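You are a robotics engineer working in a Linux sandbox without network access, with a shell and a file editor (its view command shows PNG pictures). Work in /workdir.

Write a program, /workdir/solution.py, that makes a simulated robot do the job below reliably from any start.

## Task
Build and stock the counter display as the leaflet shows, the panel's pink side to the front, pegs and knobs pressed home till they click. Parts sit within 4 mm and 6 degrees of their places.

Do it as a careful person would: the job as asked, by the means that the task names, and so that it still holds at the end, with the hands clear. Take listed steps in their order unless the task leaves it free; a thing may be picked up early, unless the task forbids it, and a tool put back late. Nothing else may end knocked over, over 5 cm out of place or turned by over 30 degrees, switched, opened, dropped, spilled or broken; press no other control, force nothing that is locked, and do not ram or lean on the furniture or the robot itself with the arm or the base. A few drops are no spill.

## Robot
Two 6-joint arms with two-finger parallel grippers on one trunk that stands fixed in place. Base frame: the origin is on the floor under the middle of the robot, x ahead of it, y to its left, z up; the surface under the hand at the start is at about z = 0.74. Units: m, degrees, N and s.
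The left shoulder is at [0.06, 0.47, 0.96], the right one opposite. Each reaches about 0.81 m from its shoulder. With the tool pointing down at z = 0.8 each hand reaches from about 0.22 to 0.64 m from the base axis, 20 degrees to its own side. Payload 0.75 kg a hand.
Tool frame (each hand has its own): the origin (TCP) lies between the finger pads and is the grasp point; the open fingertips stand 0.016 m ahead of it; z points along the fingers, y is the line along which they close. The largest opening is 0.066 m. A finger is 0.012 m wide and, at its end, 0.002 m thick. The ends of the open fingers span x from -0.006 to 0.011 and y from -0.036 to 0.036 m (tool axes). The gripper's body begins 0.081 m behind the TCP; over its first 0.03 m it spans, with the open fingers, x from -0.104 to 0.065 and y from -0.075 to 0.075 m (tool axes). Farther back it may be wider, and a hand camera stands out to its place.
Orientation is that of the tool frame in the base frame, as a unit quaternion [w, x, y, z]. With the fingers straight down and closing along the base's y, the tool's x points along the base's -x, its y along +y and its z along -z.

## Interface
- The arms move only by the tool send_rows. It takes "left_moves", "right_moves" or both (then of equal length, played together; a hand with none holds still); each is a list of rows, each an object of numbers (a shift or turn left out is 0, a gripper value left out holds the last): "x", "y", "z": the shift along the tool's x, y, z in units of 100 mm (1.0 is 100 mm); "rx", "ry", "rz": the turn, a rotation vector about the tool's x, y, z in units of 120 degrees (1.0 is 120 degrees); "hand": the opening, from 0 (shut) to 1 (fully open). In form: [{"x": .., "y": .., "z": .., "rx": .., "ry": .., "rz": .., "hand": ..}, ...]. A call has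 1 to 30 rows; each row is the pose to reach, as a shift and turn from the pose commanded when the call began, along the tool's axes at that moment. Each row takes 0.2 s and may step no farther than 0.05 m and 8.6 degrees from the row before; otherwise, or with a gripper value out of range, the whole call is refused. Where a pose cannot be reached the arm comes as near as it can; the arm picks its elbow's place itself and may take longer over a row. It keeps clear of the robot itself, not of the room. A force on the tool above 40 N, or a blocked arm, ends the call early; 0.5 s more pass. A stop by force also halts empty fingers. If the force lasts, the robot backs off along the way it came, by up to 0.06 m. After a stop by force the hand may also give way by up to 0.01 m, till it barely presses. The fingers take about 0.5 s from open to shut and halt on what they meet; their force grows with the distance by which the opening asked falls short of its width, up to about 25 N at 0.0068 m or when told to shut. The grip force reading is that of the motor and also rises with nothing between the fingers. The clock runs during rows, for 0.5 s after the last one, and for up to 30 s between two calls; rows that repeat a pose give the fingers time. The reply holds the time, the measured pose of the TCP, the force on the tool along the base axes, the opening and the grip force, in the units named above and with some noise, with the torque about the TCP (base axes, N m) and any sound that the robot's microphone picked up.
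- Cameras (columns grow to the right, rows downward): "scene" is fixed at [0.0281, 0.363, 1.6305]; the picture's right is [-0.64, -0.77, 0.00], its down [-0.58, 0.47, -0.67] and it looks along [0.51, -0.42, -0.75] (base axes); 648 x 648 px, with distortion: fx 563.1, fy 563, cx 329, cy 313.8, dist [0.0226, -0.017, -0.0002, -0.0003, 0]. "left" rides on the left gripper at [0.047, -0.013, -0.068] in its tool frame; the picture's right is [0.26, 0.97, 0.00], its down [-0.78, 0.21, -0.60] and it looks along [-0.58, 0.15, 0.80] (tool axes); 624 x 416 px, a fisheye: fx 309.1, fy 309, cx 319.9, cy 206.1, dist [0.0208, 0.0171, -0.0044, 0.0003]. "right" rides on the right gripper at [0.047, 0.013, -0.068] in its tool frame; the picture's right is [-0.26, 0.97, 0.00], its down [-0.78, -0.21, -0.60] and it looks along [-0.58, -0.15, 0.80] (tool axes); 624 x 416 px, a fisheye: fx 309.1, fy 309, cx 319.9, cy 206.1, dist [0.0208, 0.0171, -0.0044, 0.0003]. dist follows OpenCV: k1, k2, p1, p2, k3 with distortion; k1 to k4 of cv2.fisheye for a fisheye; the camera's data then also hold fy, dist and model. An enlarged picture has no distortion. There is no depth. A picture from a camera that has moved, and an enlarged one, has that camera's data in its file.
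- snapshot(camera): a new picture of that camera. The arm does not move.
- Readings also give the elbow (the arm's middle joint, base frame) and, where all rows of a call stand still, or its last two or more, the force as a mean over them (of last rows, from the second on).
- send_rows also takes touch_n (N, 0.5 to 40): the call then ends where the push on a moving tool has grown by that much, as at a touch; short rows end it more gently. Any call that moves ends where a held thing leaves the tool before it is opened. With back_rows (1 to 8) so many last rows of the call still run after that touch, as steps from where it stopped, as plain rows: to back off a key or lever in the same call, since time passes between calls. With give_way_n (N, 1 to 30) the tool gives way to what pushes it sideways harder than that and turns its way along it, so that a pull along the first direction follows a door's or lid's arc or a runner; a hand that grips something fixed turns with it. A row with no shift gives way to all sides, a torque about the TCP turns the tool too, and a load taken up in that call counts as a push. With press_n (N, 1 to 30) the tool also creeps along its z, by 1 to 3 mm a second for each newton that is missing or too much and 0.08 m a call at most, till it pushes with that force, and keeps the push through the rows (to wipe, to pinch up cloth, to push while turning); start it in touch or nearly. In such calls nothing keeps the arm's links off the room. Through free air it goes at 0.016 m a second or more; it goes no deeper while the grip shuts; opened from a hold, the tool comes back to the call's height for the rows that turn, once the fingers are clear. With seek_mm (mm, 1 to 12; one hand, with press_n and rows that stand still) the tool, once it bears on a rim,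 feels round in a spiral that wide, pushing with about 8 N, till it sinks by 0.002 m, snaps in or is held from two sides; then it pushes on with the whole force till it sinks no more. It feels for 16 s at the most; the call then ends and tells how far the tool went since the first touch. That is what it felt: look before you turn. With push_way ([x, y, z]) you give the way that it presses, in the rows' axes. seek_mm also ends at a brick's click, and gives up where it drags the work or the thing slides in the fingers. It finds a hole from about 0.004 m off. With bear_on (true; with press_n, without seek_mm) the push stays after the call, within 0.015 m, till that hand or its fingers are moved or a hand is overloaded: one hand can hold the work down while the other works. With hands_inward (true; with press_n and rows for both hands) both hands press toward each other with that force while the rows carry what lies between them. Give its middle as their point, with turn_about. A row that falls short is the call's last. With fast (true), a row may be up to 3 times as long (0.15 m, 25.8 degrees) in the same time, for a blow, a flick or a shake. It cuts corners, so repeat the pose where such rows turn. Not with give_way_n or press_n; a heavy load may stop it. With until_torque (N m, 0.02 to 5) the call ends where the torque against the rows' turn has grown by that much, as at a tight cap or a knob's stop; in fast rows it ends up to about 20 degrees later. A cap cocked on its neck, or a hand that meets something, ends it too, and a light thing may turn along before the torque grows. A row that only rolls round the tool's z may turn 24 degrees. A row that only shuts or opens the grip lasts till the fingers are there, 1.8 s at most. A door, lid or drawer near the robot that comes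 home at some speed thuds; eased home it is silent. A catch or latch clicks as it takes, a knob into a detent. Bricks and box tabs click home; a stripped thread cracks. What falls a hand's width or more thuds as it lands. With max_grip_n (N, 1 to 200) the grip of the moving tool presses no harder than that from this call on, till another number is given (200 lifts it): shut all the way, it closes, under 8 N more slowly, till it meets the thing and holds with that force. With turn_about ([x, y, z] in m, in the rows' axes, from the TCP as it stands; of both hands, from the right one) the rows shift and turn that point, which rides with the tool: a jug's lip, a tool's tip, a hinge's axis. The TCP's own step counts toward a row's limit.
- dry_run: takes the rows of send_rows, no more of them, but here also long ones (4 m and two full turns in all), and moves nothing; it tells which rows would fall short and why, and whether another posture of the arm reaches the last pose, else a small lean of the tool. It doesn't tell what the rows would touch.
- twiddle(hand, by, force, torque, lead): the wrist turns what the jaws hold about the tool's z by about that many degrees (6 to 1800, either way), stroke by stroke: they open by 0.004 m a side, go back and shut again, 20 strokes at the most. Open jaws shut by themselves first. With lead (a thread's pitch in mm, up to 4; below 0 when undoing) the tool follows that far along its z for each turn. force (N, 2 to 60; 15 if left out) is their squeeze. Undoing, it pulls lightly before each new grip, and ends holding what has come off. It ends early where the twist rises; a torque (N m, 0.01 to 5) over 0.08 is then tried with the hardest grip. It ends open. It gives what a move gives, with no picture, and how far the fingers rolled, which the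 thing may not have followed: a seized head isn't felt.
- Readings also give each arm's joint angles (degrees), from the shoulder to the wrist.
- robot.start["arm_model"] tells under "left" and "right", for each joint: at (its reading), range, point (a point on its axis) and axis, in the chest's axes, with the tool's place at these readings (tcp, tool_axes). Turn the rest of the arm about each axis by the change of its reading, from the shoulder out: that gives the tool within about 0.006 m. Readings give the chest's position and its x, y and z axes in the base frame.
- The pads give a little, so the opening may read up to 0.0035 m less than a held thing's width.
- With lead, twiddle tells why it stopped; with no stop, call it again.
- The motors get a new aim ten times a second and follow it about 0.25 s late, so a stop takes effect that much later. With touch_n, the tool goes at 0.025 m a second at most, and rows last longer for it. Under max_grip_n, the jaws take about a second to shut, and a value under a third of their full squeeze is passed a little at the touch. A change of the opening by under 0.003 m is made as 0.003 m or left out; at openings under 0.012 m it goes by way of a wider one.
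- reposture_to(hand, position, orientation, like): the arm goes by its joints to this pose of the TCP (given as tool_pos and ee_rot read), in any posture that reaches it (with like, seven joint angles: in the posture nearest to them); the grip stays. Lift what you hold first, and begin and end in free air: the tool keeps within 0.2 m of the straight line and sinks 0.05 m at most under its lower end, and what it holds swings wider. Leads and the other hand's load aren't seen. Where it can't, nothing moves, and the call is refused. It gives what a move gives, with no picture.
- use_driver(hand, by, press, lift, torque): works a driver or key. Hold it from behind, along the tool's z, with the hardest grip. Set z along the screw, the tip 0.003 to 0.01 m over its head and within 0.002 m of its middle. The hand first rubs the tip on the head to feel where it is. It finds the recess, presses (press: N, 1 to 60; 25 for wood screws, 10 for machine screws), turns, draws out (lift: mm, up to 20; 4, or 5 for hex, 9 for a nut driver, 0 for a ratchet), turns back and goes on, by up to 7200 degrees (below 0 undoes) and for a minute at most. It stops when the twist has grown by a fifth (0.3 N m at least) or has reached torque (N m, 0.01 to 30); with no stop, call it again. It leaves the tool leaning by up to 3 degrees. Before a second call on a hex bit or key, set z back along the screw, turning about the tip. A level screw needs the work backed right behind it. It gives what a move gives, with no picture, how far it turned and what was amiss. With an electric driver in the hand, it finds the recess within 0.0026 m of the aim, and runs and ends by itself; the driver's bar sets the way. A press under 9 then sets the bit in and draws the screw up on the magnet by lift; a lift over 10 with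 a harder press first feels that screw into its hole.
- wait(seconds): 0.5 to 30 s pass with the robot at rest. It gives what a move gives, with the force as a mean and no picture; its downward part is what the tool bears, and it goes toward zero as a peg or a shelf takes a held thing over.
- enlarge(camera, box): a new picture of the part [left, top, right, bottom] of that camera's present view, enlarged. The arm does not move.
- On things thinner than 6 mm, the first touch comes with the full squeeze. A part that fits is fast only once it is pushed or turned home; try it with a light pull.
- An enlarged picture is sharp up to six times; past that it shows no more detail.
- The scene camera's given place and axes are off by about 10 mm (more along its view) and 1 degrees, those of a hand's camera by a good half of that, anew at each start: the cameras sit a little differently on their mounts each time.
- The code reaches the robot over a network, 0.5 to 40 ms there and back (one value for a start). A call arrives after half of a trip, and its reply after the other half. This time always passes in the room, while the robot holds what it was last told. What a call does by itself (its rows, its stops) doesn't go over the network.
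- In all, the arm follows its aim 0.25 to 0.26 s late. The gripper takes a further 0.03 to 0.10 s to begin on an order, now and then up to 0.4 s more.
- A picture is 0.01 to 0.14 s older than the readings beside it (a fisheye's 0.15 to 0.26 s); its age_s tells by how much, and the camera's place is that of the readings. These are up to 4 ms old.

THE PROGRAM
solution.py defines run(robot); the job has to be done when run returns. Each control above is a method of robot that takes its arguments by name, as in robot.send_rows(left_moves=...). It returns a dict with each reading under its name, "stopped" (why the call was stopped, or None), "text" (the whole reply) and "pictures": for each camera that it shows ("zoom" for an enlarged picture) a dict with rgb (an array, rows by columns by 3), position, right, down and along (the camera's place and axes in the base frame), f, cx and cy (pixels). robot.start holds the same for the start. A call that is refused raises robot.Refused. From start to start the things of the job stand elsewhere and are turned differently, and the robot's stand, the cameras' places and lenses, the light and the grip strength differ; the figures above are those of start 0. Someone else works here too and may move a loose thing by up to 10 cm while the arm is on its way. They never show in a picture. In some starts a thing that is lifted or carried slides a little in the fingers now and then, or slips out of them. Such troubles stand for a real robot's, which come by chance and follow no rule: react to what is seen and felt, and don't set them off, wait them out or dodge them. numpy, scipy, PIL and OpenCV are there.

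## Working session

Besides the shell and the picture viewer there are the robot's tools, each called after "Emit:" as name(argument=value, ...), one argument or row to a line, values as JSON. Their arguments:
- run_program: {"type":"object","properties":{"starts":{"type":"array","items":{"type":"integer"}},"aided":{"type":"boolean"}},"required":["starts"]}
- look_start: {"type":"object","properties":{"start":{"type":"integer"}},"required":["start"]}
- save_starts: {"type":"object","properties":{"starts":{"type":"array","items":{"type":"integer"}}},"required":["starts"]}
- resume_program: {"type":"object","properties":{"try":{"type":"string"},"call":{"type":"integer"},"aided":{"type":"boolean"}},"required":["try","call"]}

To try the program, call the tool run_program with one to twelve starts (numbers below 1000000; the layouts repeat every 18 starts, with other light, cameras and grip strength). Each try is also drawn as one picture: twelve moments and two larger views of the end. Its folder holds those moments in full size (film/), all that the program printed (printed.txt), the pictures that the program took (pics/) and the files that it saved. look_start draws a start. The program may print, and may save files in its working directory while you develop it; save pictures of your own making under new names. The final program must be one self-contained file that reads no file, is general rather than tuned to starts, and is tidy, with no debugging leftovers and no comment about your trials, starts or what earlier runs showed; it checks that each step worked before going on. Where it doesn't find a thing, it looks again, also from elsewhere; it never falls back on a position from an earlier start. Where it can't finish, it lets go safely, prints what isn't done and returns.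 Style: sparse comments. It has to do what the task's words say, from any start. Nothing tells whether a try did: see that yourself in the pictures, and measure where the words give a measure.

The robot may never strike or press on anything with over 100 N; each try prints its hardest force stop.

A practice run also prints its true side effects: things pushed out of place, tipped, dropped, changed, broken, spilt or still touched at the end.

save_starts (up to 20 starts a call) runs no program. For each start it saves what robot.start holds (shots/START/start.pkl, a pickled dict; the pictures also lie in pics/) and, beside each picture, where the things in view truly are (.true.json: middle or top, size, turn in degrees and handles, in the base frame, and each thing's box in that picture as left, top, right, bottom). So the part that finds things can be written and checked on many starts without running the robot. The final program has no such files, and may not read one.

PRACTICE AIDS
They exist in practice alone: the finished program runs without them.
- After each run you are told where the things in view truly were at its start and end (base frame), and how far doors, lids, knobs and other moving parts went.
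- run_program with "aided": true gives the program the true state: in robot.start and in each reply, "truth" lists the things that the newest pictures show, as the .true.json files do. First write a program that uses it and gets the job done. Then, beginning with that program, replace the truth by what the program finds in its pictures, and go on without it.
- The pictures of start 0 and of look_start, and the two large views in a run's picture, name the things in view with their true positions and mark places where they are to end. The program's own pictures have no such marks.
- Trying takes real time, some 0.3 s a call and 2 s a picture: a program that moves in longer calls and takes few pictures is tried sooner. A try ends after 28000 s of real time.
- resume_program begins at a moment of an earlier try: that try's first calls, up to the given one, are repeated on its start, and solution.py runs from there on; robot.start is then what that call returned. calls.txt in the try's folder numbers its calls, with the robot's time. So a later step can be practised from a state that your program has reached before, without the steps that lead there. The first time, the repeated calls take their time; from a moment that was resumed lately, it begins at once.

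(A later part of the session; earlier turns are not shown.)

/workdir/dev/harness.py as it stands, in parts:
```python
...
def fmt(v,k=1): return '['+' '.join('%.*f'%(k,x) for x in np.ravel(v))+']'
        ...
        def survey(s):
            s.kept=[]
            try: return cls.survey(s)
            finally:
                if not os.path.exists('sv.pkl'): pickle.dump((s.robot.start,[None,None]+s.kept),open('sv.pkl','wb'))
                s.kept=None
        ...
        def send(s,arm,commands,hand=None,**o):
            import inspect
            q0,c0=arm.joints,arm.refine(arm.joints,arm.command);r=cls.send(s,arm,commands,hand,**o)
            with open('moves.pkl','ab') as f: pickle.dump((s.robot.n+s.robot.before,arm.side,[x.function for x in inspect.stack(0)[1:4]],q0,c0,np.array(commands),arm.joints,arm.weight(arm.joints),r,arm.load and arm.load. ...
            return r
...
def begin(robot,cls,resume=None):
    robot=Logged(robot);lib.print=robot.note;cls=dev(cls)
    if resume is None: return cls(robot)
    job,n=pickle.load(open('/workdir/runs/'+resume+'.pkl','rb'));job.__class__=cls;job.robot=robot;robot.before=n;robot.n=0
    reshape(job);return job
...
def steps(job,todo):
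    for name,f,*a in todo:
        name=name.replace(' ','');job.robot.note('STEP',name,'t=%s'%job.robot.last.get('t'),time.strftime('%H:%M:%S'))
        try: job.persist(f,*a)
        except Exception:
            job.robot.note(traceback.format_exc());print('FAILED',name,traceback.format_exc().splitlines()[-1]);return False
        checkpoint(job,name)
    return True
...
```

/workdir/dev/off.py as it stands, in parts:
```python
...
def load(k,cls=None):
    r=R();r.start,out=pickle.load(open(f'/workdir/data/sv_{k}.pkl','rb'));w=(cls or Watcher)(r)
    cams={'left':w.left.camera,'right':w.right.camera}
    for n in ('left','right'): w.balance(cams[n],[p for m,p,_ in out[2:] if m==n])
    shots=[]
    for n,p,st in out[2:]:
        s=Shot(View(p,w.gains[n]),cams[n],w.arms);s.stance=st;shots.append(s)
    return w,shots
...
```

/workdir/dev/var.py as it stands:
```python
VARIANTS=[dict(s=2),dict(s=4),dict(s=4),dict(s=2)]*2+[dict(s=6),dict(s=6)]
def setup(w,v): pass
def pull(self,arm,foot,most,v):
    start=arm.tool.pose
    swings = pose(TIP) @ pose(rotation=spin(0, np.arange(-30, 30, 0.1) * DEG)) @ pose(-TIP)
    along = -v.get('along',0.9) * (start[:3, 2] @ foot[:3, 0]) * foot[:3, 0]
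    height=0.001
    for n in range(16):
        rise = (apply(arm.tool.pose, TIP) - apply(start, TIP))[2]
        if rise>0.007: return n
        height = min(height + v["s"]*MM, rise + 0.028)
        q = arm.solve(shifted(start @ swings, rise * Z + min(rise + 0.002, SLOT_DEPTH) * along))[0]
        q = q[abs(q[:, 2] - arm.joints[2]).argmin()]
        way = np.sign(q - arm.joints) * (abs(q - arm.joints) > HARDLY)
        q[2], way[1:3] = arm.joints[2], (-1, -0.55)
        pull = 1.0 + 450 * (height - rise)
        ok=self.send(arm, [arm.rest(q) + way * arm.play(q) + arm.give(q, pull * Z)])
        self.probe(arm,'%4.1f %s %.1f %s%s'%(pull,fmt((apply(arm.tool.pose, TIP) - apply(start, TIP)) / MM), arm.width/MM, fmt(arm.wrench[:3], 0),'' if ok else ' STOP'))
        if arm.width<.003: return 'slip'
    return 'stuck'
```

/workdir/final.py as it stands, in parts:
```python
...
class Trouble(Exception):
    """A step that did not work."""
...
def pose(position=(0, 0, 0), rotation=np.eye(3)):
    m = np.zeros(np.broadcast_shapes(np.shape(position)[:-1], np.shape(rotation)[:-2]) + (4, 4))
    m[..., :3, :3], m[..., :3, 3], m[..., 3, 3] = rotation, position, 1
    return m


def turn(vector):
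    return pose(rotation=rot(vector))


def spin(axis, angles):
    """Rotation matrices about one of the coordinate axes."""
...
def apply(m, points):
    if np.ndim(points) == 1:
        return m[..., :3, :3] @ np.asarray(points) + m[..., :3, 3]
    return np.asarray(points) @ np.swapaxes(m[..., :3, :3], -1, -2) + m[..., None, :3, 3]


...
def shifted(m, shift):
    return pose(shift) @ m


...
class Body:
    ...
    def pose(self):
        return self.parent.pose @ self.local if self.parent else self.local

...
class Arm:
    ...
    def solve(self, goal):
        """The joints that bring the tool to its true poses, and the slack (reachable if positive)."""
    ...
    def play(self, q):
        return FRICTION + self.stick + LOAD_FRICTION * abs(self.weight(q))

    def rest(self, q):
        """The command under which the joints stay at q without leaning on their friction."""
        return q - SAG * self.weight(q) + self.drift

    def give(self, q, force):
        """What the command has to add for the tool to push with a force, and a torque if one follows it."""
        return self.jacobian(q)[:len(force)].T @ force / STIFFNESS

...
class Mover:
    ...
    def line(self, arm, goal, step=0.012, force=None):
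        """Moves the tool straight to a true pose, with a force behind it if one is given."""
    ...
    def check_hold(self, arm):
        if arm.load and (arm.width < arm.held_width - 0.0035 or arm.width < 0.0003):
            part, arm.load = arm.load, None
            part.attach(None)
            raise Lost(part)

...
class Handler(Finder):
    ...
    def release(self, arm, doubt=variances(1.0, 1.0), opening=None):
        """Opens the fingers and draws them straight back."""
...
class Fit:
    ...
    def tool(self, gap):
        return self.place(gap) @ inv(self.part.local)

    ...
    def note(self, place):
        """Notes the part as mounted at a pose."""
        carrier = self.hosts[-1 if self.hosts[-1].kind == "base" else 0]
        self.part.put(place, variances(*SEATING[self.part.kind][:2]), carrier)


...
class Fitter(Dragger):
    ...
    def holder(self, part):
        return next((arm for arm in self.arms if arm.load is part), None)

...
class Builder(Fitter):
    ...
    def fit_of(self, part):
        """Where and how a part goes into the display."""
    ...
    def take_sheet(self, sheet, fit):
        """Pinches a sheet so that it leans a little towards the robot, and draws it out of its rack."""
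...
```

```bash
cd /workdir && cp final.py solution.py && md5sum final.py solution.py && wc solution.py && ls && ls dev dev/src 2>/dev/null | head -100
```

```text
c33ee5cdb989e4f03935f70b903191c0  final.py
c33ee5cdb989e4f03935f70b903191c0  solution.py
  2925  18115 148944 solution.py
__pycache__
data
dev
final.py
final_072.py
final_new.py
l
lg
mont.py
pics
py
runs
shots
solution.py
solution_dev.py
src
src_066
src_067
src_068
src_070
src_071
src_072
src_073
src_076
src_077
src_084
src_089
st
start0
tab.py
v
dev:
__pycache__
an0.py
an1.py
an2.py
an3.py
an4.py
c1.py
d1.py
d2.py
d3.py
d4.py
d5.py
d6.py
d7.py
d8.py
d9.py
dry.py
e1.py
ed.py
f1.py
f2.py
f3.py
h1.py
h2.py
harness.py
k0.py
k2.py
k3.py
kn.py
lib.py
lint.py
log.py
m0.py
m1.py
m2.py
m3.py
m4.py
mk.py
mv.py
off.py
p1.py
p2.py
p3.py
p4.py
p5.py
p6.py
r1.py
r2.py
r3.py
r4.py
r5.py
s1.py
t1.py
t10.py
t11.py
t2.py
t20.py
t21.py
t3.py
t4.py
t5.py
t6.py
t7.py
t8.py
t9.py
u1.py
u2.py
u3.py
u4.py
u5.py
u6.py
v1.py
v2.py
v3.py
v4.py
var.py
w1.py
w2.py
x_draw.py
x_probe.py
```

```bash
cd /workdir && ls src && grep -n "def draw_out" -A140 src/12_build.py
```

```text
01_math.py
02_parts.py
03_vision.py
04_belief.py
05_arm.py
06_motion.py
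07_looking.py
08_finding.py
09_handling.py
10_base.py
11_mating.py
12_build.py
156:    def draw_out(self, arm, foot, most):
157-        """Pulls a sheet up and along its slot. As the slot lets it lean further, the wrist draws its top back, so
158-        that it is nearly in line with the fingers when it comes free. The outstretched elbow stays as it is."""
159-        start, name = arm.tool.pose, arm.load.name
160-        swings = pose(TIP) @ pose(rotation=spin(0, np.arange(-30, 30, 0.1) * DEG)) @ pose(-TIP)
161-        along = -0.9 * (start[:3, 2] @ foot[:3, 0]) * foot[:3, 0]
162-        upright, height, rise, lean, stalls = start, 0.001, 0.0, 0.0, 0
163-        while stalls < 45:
164-            before, rise = rise, (apply(arm.tool.pose, TIP) - apply(upright, TIP))[2]
165-            if rise > (3.4 if arm.width < 0.0055 else 5) * SLOT_DEPTH:
166-                return
167-            if rise < before + 0.001 and height > rise + 0.008:
168-                lean, stalls = max(0, lean - DEG), stalls + 1
169-            else:
170-                lean = np.clip(SLOT_SWING * (rise - 0.004), lean, min(lean + 3.5 * DEG, most))
171-            height = min(height + (0.002 if rise < 1.3 * SLOT_DEPTH else 0.007), rise + 0.028)
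172-            upright = foot @ turn(lean * X) @ inv(foot) @ start
173-            q = arm.solve(shifted(upright @ swings, rise * Z + min(rise + 0.002, SLOT_DEPTH) * along))[0]
174-            q = q[abs(q[:, 2] - arm.joints[2]).argmin()]
175-            way = np.sign(q - arm.joints) * (abs(q - arm.joints) > HARDLY)
176-            q[2], way[1:3] = arm.joints[2], (-1, -0.55)
177-            pull = 1.0 + 450 * (height - rise)
178-            self.send(arm, [arm.rest(q) + way * arm.play(q) + arm.give(q, pull * Z)])
179-            print("  > pull", round(pull, 1), round(lean / DEG, 1), fmt((apply(arm.tool.pose, TIP) - apply(start, TIP)) / MM), arm.width, fmt(arm.wrench[:3], 0))
180-            self.check_hold(arm)
181-        self.line(arm, start, 0.006)
182-        self.release(arm)
183-        raise Trouble(f"the {name} did not come up")
184-
185-    def tip_back(self, sheet, top):
186-        """Hooks a sheet that leans away by the nearer end of its top edge, and draws it towards the robot."""
187-        grasps, _, bonus = sheet_grasps((-110, 110), 16, 45)
188-        arm, grasp, _ = self.choose_with_room(sheet, grasps, bonus, 0.05, -0.03 * sheet.pose[:3, 1])
189-        self.approach(arm, sheet, grasp, 0.05, level(2, 0.5, 0.3, 0.5), None, 2 * MM)
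190-        self.grip(arm, 0.02)
191-        foot = footing(sheet.pose, top)
192-        goal = foot @ turn(5 * DEG * X) @ top
193-        self.line(arm, shifted(arm.tool.pose, (goal - sheet.pose)[:3, 3] - 0.004 * foot[:3, 1]), 0.006)
194-        self.release(arm)
195-        sheet.put(goal, variances((2, 1, 1), (3, 0.2, 0.5)), about=foot)
196-        if self.sight(arm.camera, sheet) < 0.5:
197-            raise Lost(sheet)
198-        print("  > tipped", offset(footing(sheet.pose, top), sheet.pose)[3] / DEG)
199-
200-    def take_sheet(self, sheet, fit):
201-        """Pinches a sheet so that it leans a little towards the robot, and draws it out of its rack."""
202-        creep, slant, rest, most = (3, 28 * DEG, 3 * DEG, 11 * DEG) if sheet is self.panel else (0, 1, 1 * DEG, 0)
203-        taken, held, bonus = sheet_grasps((-20, -10, 0, 10, 20), 11.5 + creep, 45, slant)
204-        held, top, opening = shifted(held, creep * MM * Z), pose(-fit.points[0, 2] * Z), 0.05
205-        for _ in range(3):
206-            foot = footing(sheet.pose, top)
207-            near = foot @ turn(rest * X) @ top
208-            if (sheet.pose - near)[:3, 3] @ foot[:3, 1] < 0.006:
209-                break
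210-            self.tip_back(sheet, top)
211-        else:
212-            raise Trouble(f"the {sheet.name} leans away")
213-        arm, grasp, k = self.choose_with_room(sheet, inv(sheet.pose) @ near @ taken, bonus, opening,
214-                                              0.03 * Z - 0.2 * top[2, 3] * foot[:3, 1], *fit.span(0.04), held)
215-        self.approach(arm, sheet, grasp, opening, level(2, 0.5, 0.3, 0.5), None, 1.3 * MM)
216-        self.clasp(arm, sheet, grasp, 0.005, 0.025)
217-        self.draw_out(arm, foot, most)
218-        sheet.local = inv(held[k])
219-        self.shake(arm, 2, 3)
220-        self.report(fit, "taken")
221-
222-    def slide_sheet(self, sheet):
223-        fit = self.fit_of(sheet)
224-        if not (self.holder(sheet) or fit.engaged()):
225-            self.take_sheet(sheet, fit)
226-        _, grasps, bonus = sheet_grasps((-20, 0, 20), 11.5, 0)
227-        arm = self.fetch(fit, grasps, bonus, 0.02, 0.005, 0.05, 0.026, variances(1, 0.5))
228-        fit.spare *= 2.5
229-        self.present(arm, fit, 0.026, from_height(0.35, -self.base.pose[:3, 1]), 0.2, 0.3)
230-        self.enter(arm, fit, 1.0 * MM)
231-        self.drive(arm, fit, (1, 3, 6), 2 * MM)
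232-        self.leave(arm, fit, 0.02)
233-
234-    def right_panel(self):
235-        """Notes that the panel, left alone, stands upright again."""
236-        foot = self.base.pose @ pose(SOCKET_V * MM * Y)
237-        self.panel.put(foot @ pose(PANEL_HEIGHT * MM * Z), variances((1, 0.4, 0.2), (0.5, 0.1, 0.2)),
238-                       self.base, foot)
239-
240-    def best_brace(self, arm, poses, bonus):
241-        """Of the poses behind the panel, the one that suits an arm best, and its score."""
242-        tools = self.panel.pose @ poses
243-        hover = shifted(backed(tools, STAND_OFF), 0.008 * self.panel.pose[:3, 1])
244-        palms = self.panel.shape.distance(apply(poses, arm.palm[:, :3])) - arm.palm[:, 3]
245-        score = self.fitness(arm, np.stack([hover, tools], 1), 0, [self.panel, self.other(arm).load],
246-                             np.where(palms.min(1) > 0.012, bonus, -np.inf), 300, False)
247-        return poses[score.argmax()], score.max()
248-
249-    def brace(self, arm, poses, bonus):
250-        """Sets the shut fingertips against the back of the panel."""
251-        grasp, score = self.best_brace(arm, poses, bonus)
252-        if np.isinf(score):
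253-            raise NoWay("no way to hold against the peg")
254-        print("GRASP brace", fmt(apply(grasp, TIP) / MM), fmt(grasp[:3, 2], 2), round(score, 2))
255-        self.travel(arm, backed(self.panel.pose @ shifted(grasp, 0.008 * Y), STAND_OFF), hand=0)
256-        for distance in (STAND_OFF, 0.018):
257-            self.line(arm, backed(self.panel.pose @ shifted(grasp, 0.008 * Y), distance))
258-            self.sight(arm.camera, self.panel)
259-        self.line(arm, self.panel.pose @ shifted(grasp, 0.006 * Y), 0.008)
260-        self.ease(arm, self.panel.pose @ shifted(grasp, 0.003 * Y))
261-        self.ease(arm, self.panel.pose @ grasp, 0.002, -2 * self.panel.pose[:3, 1], 0)
262-        print("  > braced", twist(offset(self.panel.pose @ grasp @ pose(TIP), arm.tool.pose @ pose(TIP))), fmt(arm.joints / DEG, 0))
263-
264-    def plant_peg(self, peg):
265-        fit, u = self.fit_of(peg), HOLES[self.pegs.index(peg)]
266-        grasps = peg_grasps((22 if u == HOLES[-1] else 10) * DEG)
267-        arm = self.fetch(fit, *grasps, 0.024, 0.010, 0.03, 0.02, variances((1.5, 0.7, 2.5), (0.7, 2, 0)), 0.04,
268-                         np.outer((1.2, -1.2, 2.4, -2.4), MM * Z))
269-        other, braces, now, scores = self.other(arm), brace_poses(u), arm.joints, []
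270-        for arm.joints in arm.solve(fit.span(0)[0] @ inv(peg.local))[0]:
271-            scores.append(self.best_brace(other, *braces)[1])
272-        arm.joints = now
273-        self.present(arm, fit, 0.02, from_height(0.25, self.base.pose[:3, :3] @ (-2, -2, 0)), bonus=np.array(scores))
274-        self.enter(arm, fit, 0.6 * MM)
275-        self.brace(other, *braces)
276-        leads = [fit.frame()[:3, :3] @ (1.4 * MM * way) for way in (0 * X, X, -X, Z, -Z)]
277-        while not self.press(arm, fit, 22, other) and leads:
278-            self.peck(arm, fit, leads.pop(0), 0.5 * MM, fit.sway)
279-        self.line(other, backed(shifted(other.tool.pose, 0.008 * fit.forward), STAND_OFF))
280-        self.right_panel()
281-        if not fit.clicked:
282-            raise Trouble("the peg does not click")
283-        self.leave(arm, fit, eyes=[arm, other])
284-
285-    def hang_card(self, card):
286-        fit = self.fit_of(card)
287-        arm = self.fetch(fit, *card_grasps(), 0.017, 0.002, 0.035, 0.02, level(1.5, 2, 2, 0.5), 0.05)
288-        self.present(arm, fit, 0.02, from_height(0.25, self.base.pose[:3, :3] @ (-1.5, -2.5, 0)))
289-        self.enter(arm, fit, 0.9 * MM)
290-        for _ in range(5):
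291-            self.ease(arm, fit.tool(-fit.depth))
292-            self.disturb(arm, fit, 0.4, 0.7)
293-            self.compare(arm, fit, 0.05)
294-            if abs(fit.short()) < 1.0 * MM:
295-                break
296-        fit.seat[2, 3] -= CARD_SAG * MM
```

```bash
cd /workdir && cat dev/x_draw.py && cat solution_dev.py && cat dev/harness.py | head -80
```

```text
import sys,os,re; sys.path.insert(0,'/workdir/dev')
from harness import *
_sg=lib.sheet_grasps
def sg(*a):
    t,h,b=_sg(*a);return t,h,b-3*(abs(h[:,0,2])>0.6)-(len(a[0])>2)*(3*(h[:,0,0]>0)+200*abs(apply(h,TIP)[:,0]))
lib.sheet_grasps=sg
def run(robot):
    k=int(re.search(r'start(\d+)',os.getcwd()).group(1))
    class B(Builder):
        spoiled=True
        def draw_out(self,arm,*a):
            if self.spoiled and arm.load.name=='panel':
                self.spoiled=False
                part=arm.load;p0=part.pose;self.grip(arm,.03);arm.load=None;part.attach(None)
                q=arm.solve(shifted(arm.tool.pose@turn(np.array([0,0,0.])),0.012*X))[0]
                up=pose(apply(arm.tool.pose,TIP))@turn(-9*DEG*Y)@pose(-apply(arm.tool.pose,TIP))@arm.tool.pose
                self.line(arm,shifted(up,np.array([.027,0,-.002])),.005)
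                self.line(arm,backed(arm.tool.pose,.045))
                raise Lost(part)
            Builder.draw_out(self,arm,*a)
    w=begin(robot,B);lib.TRIES=5
    def first():
        w.survey()
        for p in w.things: p.origin=p.pose
    def drop(sheet):
        def f():
            fit=w.fit_of(sheet);fit.span=lambda d:(None,None);fit.aside=lambda:np.zeros(3);fit.engaged=lambda:False
            w.take_sheet(sheet,fit)
            arm=w.holder(sheet)
            w.line(arm,shifted(arm.tool.pose,0.03*Z-0.02*X))
            w.travel(arm,aim((0.22,0.72,1.05),0,0))
            sheet.attach(None);arm.load=None;w.grip(arm,.05);sheet.known=False;sheet.origin=None;w.things.remove(sheet)
        return f
    print(steps(w,[('survey',first),('p',drop(w.panel)),('h',drop(w.header))]))
import sys; sys.path.insert(0,'/workdir/dev')
from harness import *
def run(robot):
    w=begin(robot,Builder);lib.TRIES=6
    print(steps(w,w.steps()))
from lib import *
import lib,os,traceback
from log import Logged
def fmt(v,k=1): return '['+' '.join('%.*f'%(k,x) for x in np.ravel(v))+']'
def twist(t): return fmt(t[:3]/MM)+fmt(t[3:]/DEG)
lib.fmt=fmt;lib.twist=twist
def dev(cls):
    class Dev(cls):
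        quiet=False
        def identify(s,*a,**k):
            s.quiet=True
            try: return cls.identify(s,*a,**k)
            finally: s.quiet=False
        def survey(s):
            s.kept=[]
            try: return cls.survey(s)
            finally:
                if not os.path.exists('sv.pkl'): pickle.dump((s.robot.start,[None,None]+s.kept),open('sv.pkl','wb'))
                s.kept=None
        def picture(s,camera,*a):
            p=cls.picture(s,camera,*a)
            if getattr(s,'kept',None) is not None and len(s.kept)<10: s.kept.append((camera.name,p,Shot(None,None,s.arms).stance))
            return p
        def find_all(s,shots):
            cls.find_all(s,shots)
            if any(b.lost for b in s.things): s.robot.note('missing:',[b.name for b in s.things if b.lost])
        def send(s,arm,commands,hand=None,**o):
            import inspect
            q0,c0=arm.joints,arm.refine(arm.joints,arm.command);r=cls.send(s,arm,commands,hand,**o)
            with open('moves.pkl','ab') as f: pickle.dump((s.robot.n+s.robot.before,arm.side,[x.function for x in inspect.stack(0)[1:4]],q0,c0,np.array(commands),arm.joints,arm.weight(arm.joints),r,arm.load and arm.load.name,arm.drift,arm.stick),f)
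            return r
        def study(s,shot,body,least=.5):
            if s.quiet: return cls.study(s,shot,body,least)
            before=inv(shot.camera.pose)@body.pose;got=[];old=lib.match
            def spy(*a):
                r=old(*a);got.append(r);return r
            lib.match=spy
            try: r=cls.study(s,shot,body,least)
            finally: lib.match=old
            n=s.robot.n+s.robot.before;os.makedirs('ov',exist_ok=True)
            if not hasattr(shot,'im'): shot.im=(np.clip(shot.view.rgb,0,1)[...,::-1]**.8*255).astype(np.uint8).copy();shot.name='ov/%04d_%03d_%s.jpg'%(n,len(os.listdir('ov')),shot.camera.name[0])
            if got and got[0]:
                sg=got[0][5];k=shot.view.focal[0]/sg.view.focal[0]
                for u,g in zip((sg.pixels+.5)*k-.5,sg.good):
                    cv2.circle(shot.im,(int(round(u[0])),int(round(u[1]))),1,(0,255,0) if g>.4 else (0,0,255),-1)
                s.robot.note('   see',shot.name[3:-4],body.name,'%.2f %d'%r,twist(got[0][4]))
            else: s.robot.note('   see',shot.name[3:-4],body.name,'out of sight')
            cv2.imwrite(shot.name,shot.im,[cv2.IMWRITE_JPEG_QUALITY,92]);return r
    return Dev
def checkpoint(job,name):
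    r=job.robot;job.robot=None;c=job.__class__;job.__class__=Finder
    for k,v in job.lenses.items():
        v.rgb=v.hsv=v.likeness=v.colour=None
    with open(name+'.pkl','wb') as f: pickle.dump((job,r.n+r.before),f)
    job.robot=r;job.__class__=c;r.note('CHECKPOINT',name,r.n+r.before)
def reshape(job):
    fresh={'base':base_shape,'panel':panel_shape,'header':header_shape,'post':post_shape,'peg':peg_shape,'knob':knob_shape if job.knobs[0].parent else ball_shape}
    for b in job.things:
        kind=b.name.split()[-1]
        ball=b.shape.roughness>.0007
        b.shape=(BALL if ball else knob_shape()) if kind=='knob' else fresh[kind]() if kind in fresh else (card_shape if kind=='card' else tub_shape)(b.name.split()[0]);b.beads=b.shape.beads()
    for b in job.things+job.fixtures: b.kind=b.name.split()[-1]
    job.base_brought=job.base_brought or job.base_placed(1.3)
    for b in job.things:
        if not hasattr(b,'origin'): b.origin,b.lost=b.pose,False
    for a in job.arms:
        a.palm=palm_beads(a.sign)
        for k,v in (('stick',np.zeros(6)),('way_out',None),('opening',.04),('held_width',a.width)):
            if not hasattr(a,k): setattr(a,k,v)
    for b in job.fixtures: b.shape.shiny=False
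    for b,n in zip(job.fixtures,('sheet rack','post rack','card rack','peg rack','knob rack')):
        if b.name=='rack': b.name=n
        if b.name=='peg rack': b.shape=rack_shape(84,13,12)
    if job.panel.parent is None and job.panel.position[0]>.7 and abs(job.panel.pose[0,2]+.03)>.03:
        h=job.header.pose;job.panel.put(standing(*apply(h,(0,.053,0))[:2],h[2,3]-.05,bearing(h[:3,0]))@turn(2*DEG*X)@pose(.132*Z),level(1,.3,.5,.5),job.header);job.panel.attach(None)
    if hasattr(job,'prepare'): job.prepare()
def begin(robot,cls,resume=None):
    robot=Logged(robot);lib.print=robot.note;cls=dev(cls)
    if resume is None: return cls(robot)
    job,n=pickle.load(open('/workdir/runs/'+resume+'.pkl','rb'));job.__class__=cls;job.robot=robot;robot.before=n;robot.n=0
```

```bash
cd /workdir && cat /tmp/seq.py /tmp/pl.py; cat dev/x_probe.py; cat dev/var.py; grep -n "SLOT_SWING\|SLOT_DEPTH" src/*.py | head -20; python3 /tmp/seq.py 089 panel | head -60
```

```text
import glob,re,sys
for f in sorted(glob.glob('/workdir/runs/%s_start*/log.txt'%sys.argv[1])):
    L=open(f).read().splitlines();cur=None
    for i,l in enumerate(L):
        if l.startswith('GRASP'):
            if cur: print(f[23:26],' '.join(cur))
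            cur=[] if l.startswith('GRASP '+sys.argv[2]) else None
        elif cur is not None and '> pull' in l:
            p=l.split();d=[float(x) for x in re.findall(r'\[([^]]*)\]',l)[0].split()];w=float(l.split(']')[1].split()[0])
            if d[2]<24 or w==0: cur.append('%.0f/%.0f/%.0f%s%s'%(float(p[2]),float(p[3]),d[2],'s'*('stopped' in L[i-1]),' POP'*(w==0)))
    if cur: print(f[23:26],' '.join(cur))
import glob,re,sys,numpy as np
rows=[]
for f in sorted(glob.glob('/workdir/runs/%s_start*/log.txt'%sys.argv[1])):
    L=open(f).read().splitlines();cur=None
    for i,l in enumerate(L):
        if l.startswith('GRASP panel') or l.startswith('GRASP header'):
            v=re.findall(r'\[([^]]*)\]',l);z=[float(x) for x in v[1].split()]
            cur=dict(roll=v[2].split()[0]+' u'+v[0].split()[0],f=f[14:26],k=l.split()[1],sw=np.degrees(np.arcsin(z[1])),tilt=np.degrees(np.arctan2(z[0],-z[2])),n=0,mx=0,g=0,w0=None,stops=0,x=[],out='?');rows.append(cur)
        elif cur and '> pull' in l:
            p=l.split();cur['n']+=1;cur['mx']=max(cur['mx'],float(p[2]))
            v=re.findall(r'\[([^]]*)\]',l);d=[float(x) for x in v[0].split()]
            w=float(l.split(']')[1].split()[0]);cur['w0']=cur['w0'] or w;cur['w1']=w
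            if d[2]<12: cur['x'].append(d[0])
            m=re.search(r' g([\d.]+)',L[i-1])
            if m: cur['g']=max(cur['g'],float(m.group(1)))
            cur['stops']+='stopped' in L[i-1]
        elif cur and '> taken' in l: cur['out']='ok';cur=None
        elif cur and l.startswith('the '): cur['out']=l[:32];cur=None
for k in ('header','panel'):
    for r in sorted([r for r in rows if r['k']==k and r['n']],key=lambda r:r['g']):
        print(r['f'],k[0],r['roll'],'g%4.1f sw%3.0f tilt%3.0f n%3d max%5.1f st%2d w %.1f %.1f x %.1f %.1f'%(r['g'],r['sw'],r['tilt'],r['n'],r['mx'],r['stops'],r['w0']*1e3,r['w1']*1e3,(r['x'] or [0])[0],(r['x'] or [0])[-1]),r['out'] if r['out']!='ok' else '')
import sys,os,re; sys.path.insert(0,'/workdir/dev')
from harness import *
NAMES=['089_start134/leftpost','084_start125/leftpost']
exec(open('/workdir/dev/var.py').read())
class Done(Exception): pass
def run(robot):
    class B(Builder):
        def probe(s,arm,tag):
            p=s.robot.snapshot(camera=arm.side)
            t=[t for t in p.get('truth',[]) if 'panel' in t['name']]
            s.pics.append((tag,p['pictures'][arm.side],s.blinds(arm.camera),arm.camera.pose,' '.join('%s %s %s %s'%(fmt(np.array(x['centre'])/MM-[746,200,810],0),x.get('yaw'),x.get('tilt'),fmt(np.array(x.get('foot_top_z'))/MM-[744,876],0)) for x in t)))
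        def flush(s,arm):
            part=s.panel
            for tag,p,sph,cam,t in s.pics:
                s.picture=lambda *a:p
                view=s.shoot(arm.camera).view;del s.picture
                for cov in (variances(2,2.5),variances(.7,.7)):
                    f=match(view,part.shape,s.rel,cov,lambda p:s.covered(apply(cam,p),cam[:3,3],sph,[part]))
                    if f and f[2]>.5: s.rel=s.rel@nudge(f[4])
                g=inv(arm.camera.local@s.rel)
                s.robot.note('  >',tag,'| tip',fmt(apply(g,TIP)/MM),'sw %.1f t %.1f'%(np.arcsin(g[1,2])/DEG,np.arctan2(g[0,2],-g[2,2])/DEG),'%.1f |'%(f[2] if f else 0),t)
            s.pics=[]
        def clasp(s,arm,body,*a,**k):
            s.pics=[];s.rel=inv(arm.camera.pose)@body.pose
            Builder.clasp(s,arm,body,*a,**k);s.probe(arm,'shut %.1f'%(arm.width/MM))
        def draw_out(s,arm,foot,most):
            start=arm.tool.pose;p0=s.panel.pose
            try: ok=pull(s,arm,foot,most,s.v)
            finally: s.flush(arm)
            s.robot.note('RESULT',s.v,ok)
            if arm.width>.003:
                s.line(arm,shifted(start,-.001*Z),.004);s.release(arm)
            else:
                arm.load=None;s.panel.attach(None);s.grip(arm,.05);s.line(arm,backed(start,.045)) or s.line(arm,backed(start,.045))
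            raise Done
    w=begin(robot,B,which(robot,NAMES))
    home=w.panel.pose;top=pose(.132*Z)
    for v in VARIANTS:
        w.v=v;setup(w,v)
        try: w.take_sheet(w.panel,w.fit_of(w.panel))
        except Done: pass
        except Trouble as e: w.robot.note('RESULT',v,'trouble',e)
        arm=w.left;best=None;shot=w.shoot(arm.camera);sv=w.belief.save();foot=footing(home,top)
        for l in (-6,-3,0,3,6):
            w.panel.put(foot@turn(l*DEG*X)@top,variances((2,2,2),(1.5,.3,.5)),about=foot);f=w.study(shot,w.panel,.4)
            if f and (not best or f[0]>best[0]): best=f[0],w.belief.save()
            w.belief.restore(sv)
        w.belief.restore(best[1])
VARIANTS=[dict(s=2),dict(s=4),dict(s=4),dict(s=2)]*2+[dict(s=6),dict(s=6)]
def setup(w,v): pass
def pull(self,arm,foot,most,v):
    start=arm.tool.pose
    swings = pose(TIP) @ pose(rotation=spin(0, np.arange(-30, 30, 0.1) * DEG)) @ pose(-TIP)
    along = -v.get('along',0.9) * (start[:3, 2] @ foot[:3, 0]) * foot[:3, 0]
    height=0.001
    for n in range(16):
        rise = (apply(arm.tool.pose, TIP) - apply(start, TIP))[2]
        if rise>0.007: return n
        height = min(height + v["s"]*MM, rise + 0.028)
        q = arm.solve(shifted(start @ swings, rise * Z + min(rise + 0.002, SLOT_DEPTH) * along))[0]
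        q = q[abs(q[:, 2] - arm.joints[2]).argmin()]
        way = np.sign(q - arm.joints) * (abs(q - arm.joints) > HARDLY)
        q[2], way[1:3] = arm.joints[2], (-1, -0.55)
        pull = 1.0 + 450 * (height - rise)
        ok=self.send(arm, [arm.rest(q) + way * arm.play(q) + arm.give(q, pull * Z)])
        self.probe(arm,'%4.1f %s %.1f %s%s'%(pull,fmt((apply(arm.tool.pose, TIP) - apply(start, TIP)) / MM), arm.width/MM, fmt(arm.wrench[:3], 0),'' if ok else ' STOP'))
        if arm.width<.003: return 'slip'
    return 'stuck'
src/12_build.py:4:SLOT_DEPTH, SLOT_SWING = 0.014, 0.8 * DEG / MM
src/12_build.py:165:            if rise > (3.4 if arm.width < 0.0055 else 5) * SLOT_DEPTH:
src/12_build.py:170:                lean = np.clip(SLOT_SWING * (rise - 0.004), lean, min(lean + 3.5 * DEG, most))
src/12_build.py:171:            height = min(height + (0.002 if rise < 1.3 * SLOT_DEPTH else 0.007), rise + 0.028)
src/12_build.py:173:            q = arm.solve(shifted(upright @ swings, rise * Z + min(rise + 0.002, SLOT_DEPTH) * along))[0]
128 2/0/3 2/0/4 2/0/7 2/3/8 2/4/11 2/6/12 2/7/12 2/8/18
129 2/0/1 3/0/3 3/0/8 2/3/8 2/3/7 3/3/12 2/6/11 3/6/11 4/6/12 5/7/7s 8/6/17 4/10/18
130 2/0/3 2/0/3 3/0/7 2/2/6 3/2/17 -1/6/12 2/8/12 2/8/12 3/8/20
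131 2/0/3 2/0/4 2/0/3 4/0/10 1/4/9 3/4/8 4/4/9 4/4/9 5/4/18 4/8/18s 7/11/17
132 2/0/2 2/0/5 2/1/9 1/4/6 3/4/15 -0/8/13 1/8/14 2/9/15 2/10/16 2/11/18
133 2/0/1 3/0/4 2/0/5 3/1/5 4/1/8 3/4/10 3/5/11 4/6/11 4/6/14 4/8/16 3/11/21
134 2/0/0 3/0/2 3/0/2 4/0/2 5/0/3 5/0/5 6/1/5 6/0/5s 7/0/4s 8/0/6 9/2/8 8/4/8 10/2/41s POP
134 2/0/1 3/0/1 4/0/3 4/0/5 4/1/5 5/1/5 6/0/4s 7/0/5 7/1/5 8/0/32s POP
134 2/0/-0 3/0/0 4/0/3 4/0/4 4/0/4 5/0/7 5/2/10 4/4/12 4/6/14 4/9/17
135 2/0/0 3/0/1 4/0/1 4/0/0s 6/0/6 4/1/7 4/3/9 4/4/10 5/5/10 6/4/14 5/8/14 5/10/20
136 2/0/0 3/0/2 3/0/3 4/0/2s 5/0/7 4/2/8 4/3/14 2/7/11 4/7/22 2/10/21s
137 2/0/0 3/0/2 3/0/1s 5/0/9 2/4/6 4/4/10 3/5/12 3/7/11 4/7/11 5/7/11 6/6/20 5/10/21
138 2/0/3 2/0/6 2/1/5 3/1/8 2/3/7 3/3/12 2/7/11 3/7/11 4/7/14 4/9/15 4/10/24
139 2/0/0 3/0/0 4/0/1 4/0/3 5/0/2s 6/0/2 7/0/6 6/2/10 5/5/11 5/6/14 5/8/18
```

```bash
cd /workdir && cat > dev/x_draw2.py <<'E'
import sys,os,re; sys.path.insert(0,'/workdir/dev')
from harness import *
def run(robot):
    class B(Builder):
        def draw_out(self, arm, foot, most):
            start, name = arm.tool.pose, arm.load.name
            swings = pose(TIP) @ pose(rotation=spin(0, np.arange(-30, 30, 0.1) * DEG)) @ pose(-TIP)
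            along = -0.9 * (start[:3, 2] @ foot[:3, 0]) * foot[:3, 0]
            upright, height, rise, lean, stalls = start, 0.001, 0.0, 0.0, 0
            while stalls < 45:
                before, rise = rise, (apply(arm.tool.pose, TIP) - apply(upright, TIP))[2]
                if rise > (3.4 if arm.width < 0.0055 else 5) * SLOT_DEPTH:
                    return
                if rise < before + 0.001 and height > rise + 0.008:
                    stalls += 1
                    lean = max(0, lean - DEG * (stalls > 3))
                else:
                    lean = np.clip(1.1*DEG/MM * (rise - 0.008), lean, min(lean + 3.5 * DEG, most))
                height = min(height + (0.002 if rise < 1.3 * SLOT_DEPTH else 0.007), rise + 0.028)
                upright = foot @ turn(lean * X) @ inv(foot) @ start
                q = arm.solve(shifted(upright @ swings, rise * Z + min(rise + 0.002, SLOT_DEPTH) * along))[0]
                q = q[abs(q[:, 2] - arm.joints[2]).argmin()]
                way = np.sign(q - arm.joints) * (abs(q - arm.joints) > HARDLY)
                q[2], way[1:3] = arm.joints[2], (-1, -0.55)
                pull = 1.0 + 450 * (height - rise)
                self.send(arm, [arm.rest(q) + way * arm.play(q) + arm.give(q, pull * Z)])
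                self.robot.note("  > pull", round(pull, 1), round(lean / DEG, 1), fmt((apply(arm.tool.pose, TIP) - apply(start, TIP)) / MM), arm.width, fmt(arm.wrench[:3], 0))
                self.check_hold(arm)
            self.line(arm, start, 0.006)
            self.release(arm)
            raise Trouble(f"the {name} did not come up")
    w=begin(robot,B);lib.TRIES=5
    def first():
        w.survey()
        for p in w.things: p.origin=p.pose
    def take():
        sheet=w.panel
        fit=w.fit_of(sheet);fit.span=lambda d:(None,None);fit.aside=lambda:np.zeros(3);fit.engaged=lambda:False
        w.take_sheet(sheet,fit)
        arm=w.holder(sheet)
        w.line(arm,shifted(arm.tool.pose,0.05*Z-0.02*X))
        w.robot.note('  > lifted',arm.width)
    print(steps(w,[('survey',first),('p',take)]))
E
sed -n 80,140p dev/harness.py; cp dev/x_draw2.py solution.py
```

```text
    job,n=pickle.load(open('/workdir/runs/'+resume+'.pkl','rb'));job.__class__=cls;job.robot=robot;robot.before=n;robot.n=0
    reshape(job);return job
def where(job,bodies=None):
    print(' '.join('%s%s'%(b.name[:5],np.round(b.position,3).tolist()) for b in bodies or job.things).replace(', ',','))
def gather(job,arm,target,dirs,radii,bodies,out,near=.11,far=.2):
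    for d in dirs:
        d=unit(d)
        try: job.travel(arm,job.vantage(arm,[target],lambda ways:8*ways@d,near,far,skip=bodies),hand=OPENING)
        except Trouble as e: print(e);continue
        for r in radii:
            p=job.picture(arm.camera,None if r is None else target,r)
            out.append((p,job.gains[arm.side],[inv(arm.camera.pose)@b.pose for b in bodies],arm.camera.pose))
    return out

def which(robot,names):
    """the checkpoint whose joints are those of this start"""
    def far(n):
        job=pickle.load(open('/workdir/runs/'+n+'.pkl','rb'))[0]
        return sum(abs(np.delete(robot.start[a.side+'_joint angles'],2)*DEG*a.mirror-a.joints).sum() for a in job.arms)
    return min(names,key=far)
def steps(job,todo):
    for name,f,*a in todo:
        name=name.replace(' ','');job.robot.note('STEP',name,'t=%s'%job.robot.last.get('t'),time.strftime('%H:%M:%S'))
        try: job.persist(f,*a)
        except Exception:
            job.robot.note(traceback.format_exc());print('FAILED',name,traceback.format_exc().splitlines()[-1]);return False
        checkpoint(job,name)
    return True
def remaining(job,after):
    todo=job.steps();return todo[[t[0].replace(' ','') for t in todo].index(after.split('/')[-1])+1:]
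def peeking(w):
    def tr(name):
        p=w.robot.snapshot(camera='scene');return str([[v for k,v in t.items() if k in('centre','yaw','tilt','foot_top_z')] for t in p.get('truth',[]) if name in t['name']])
    w.__class__.peek=lambda s,name:tr(name)
```

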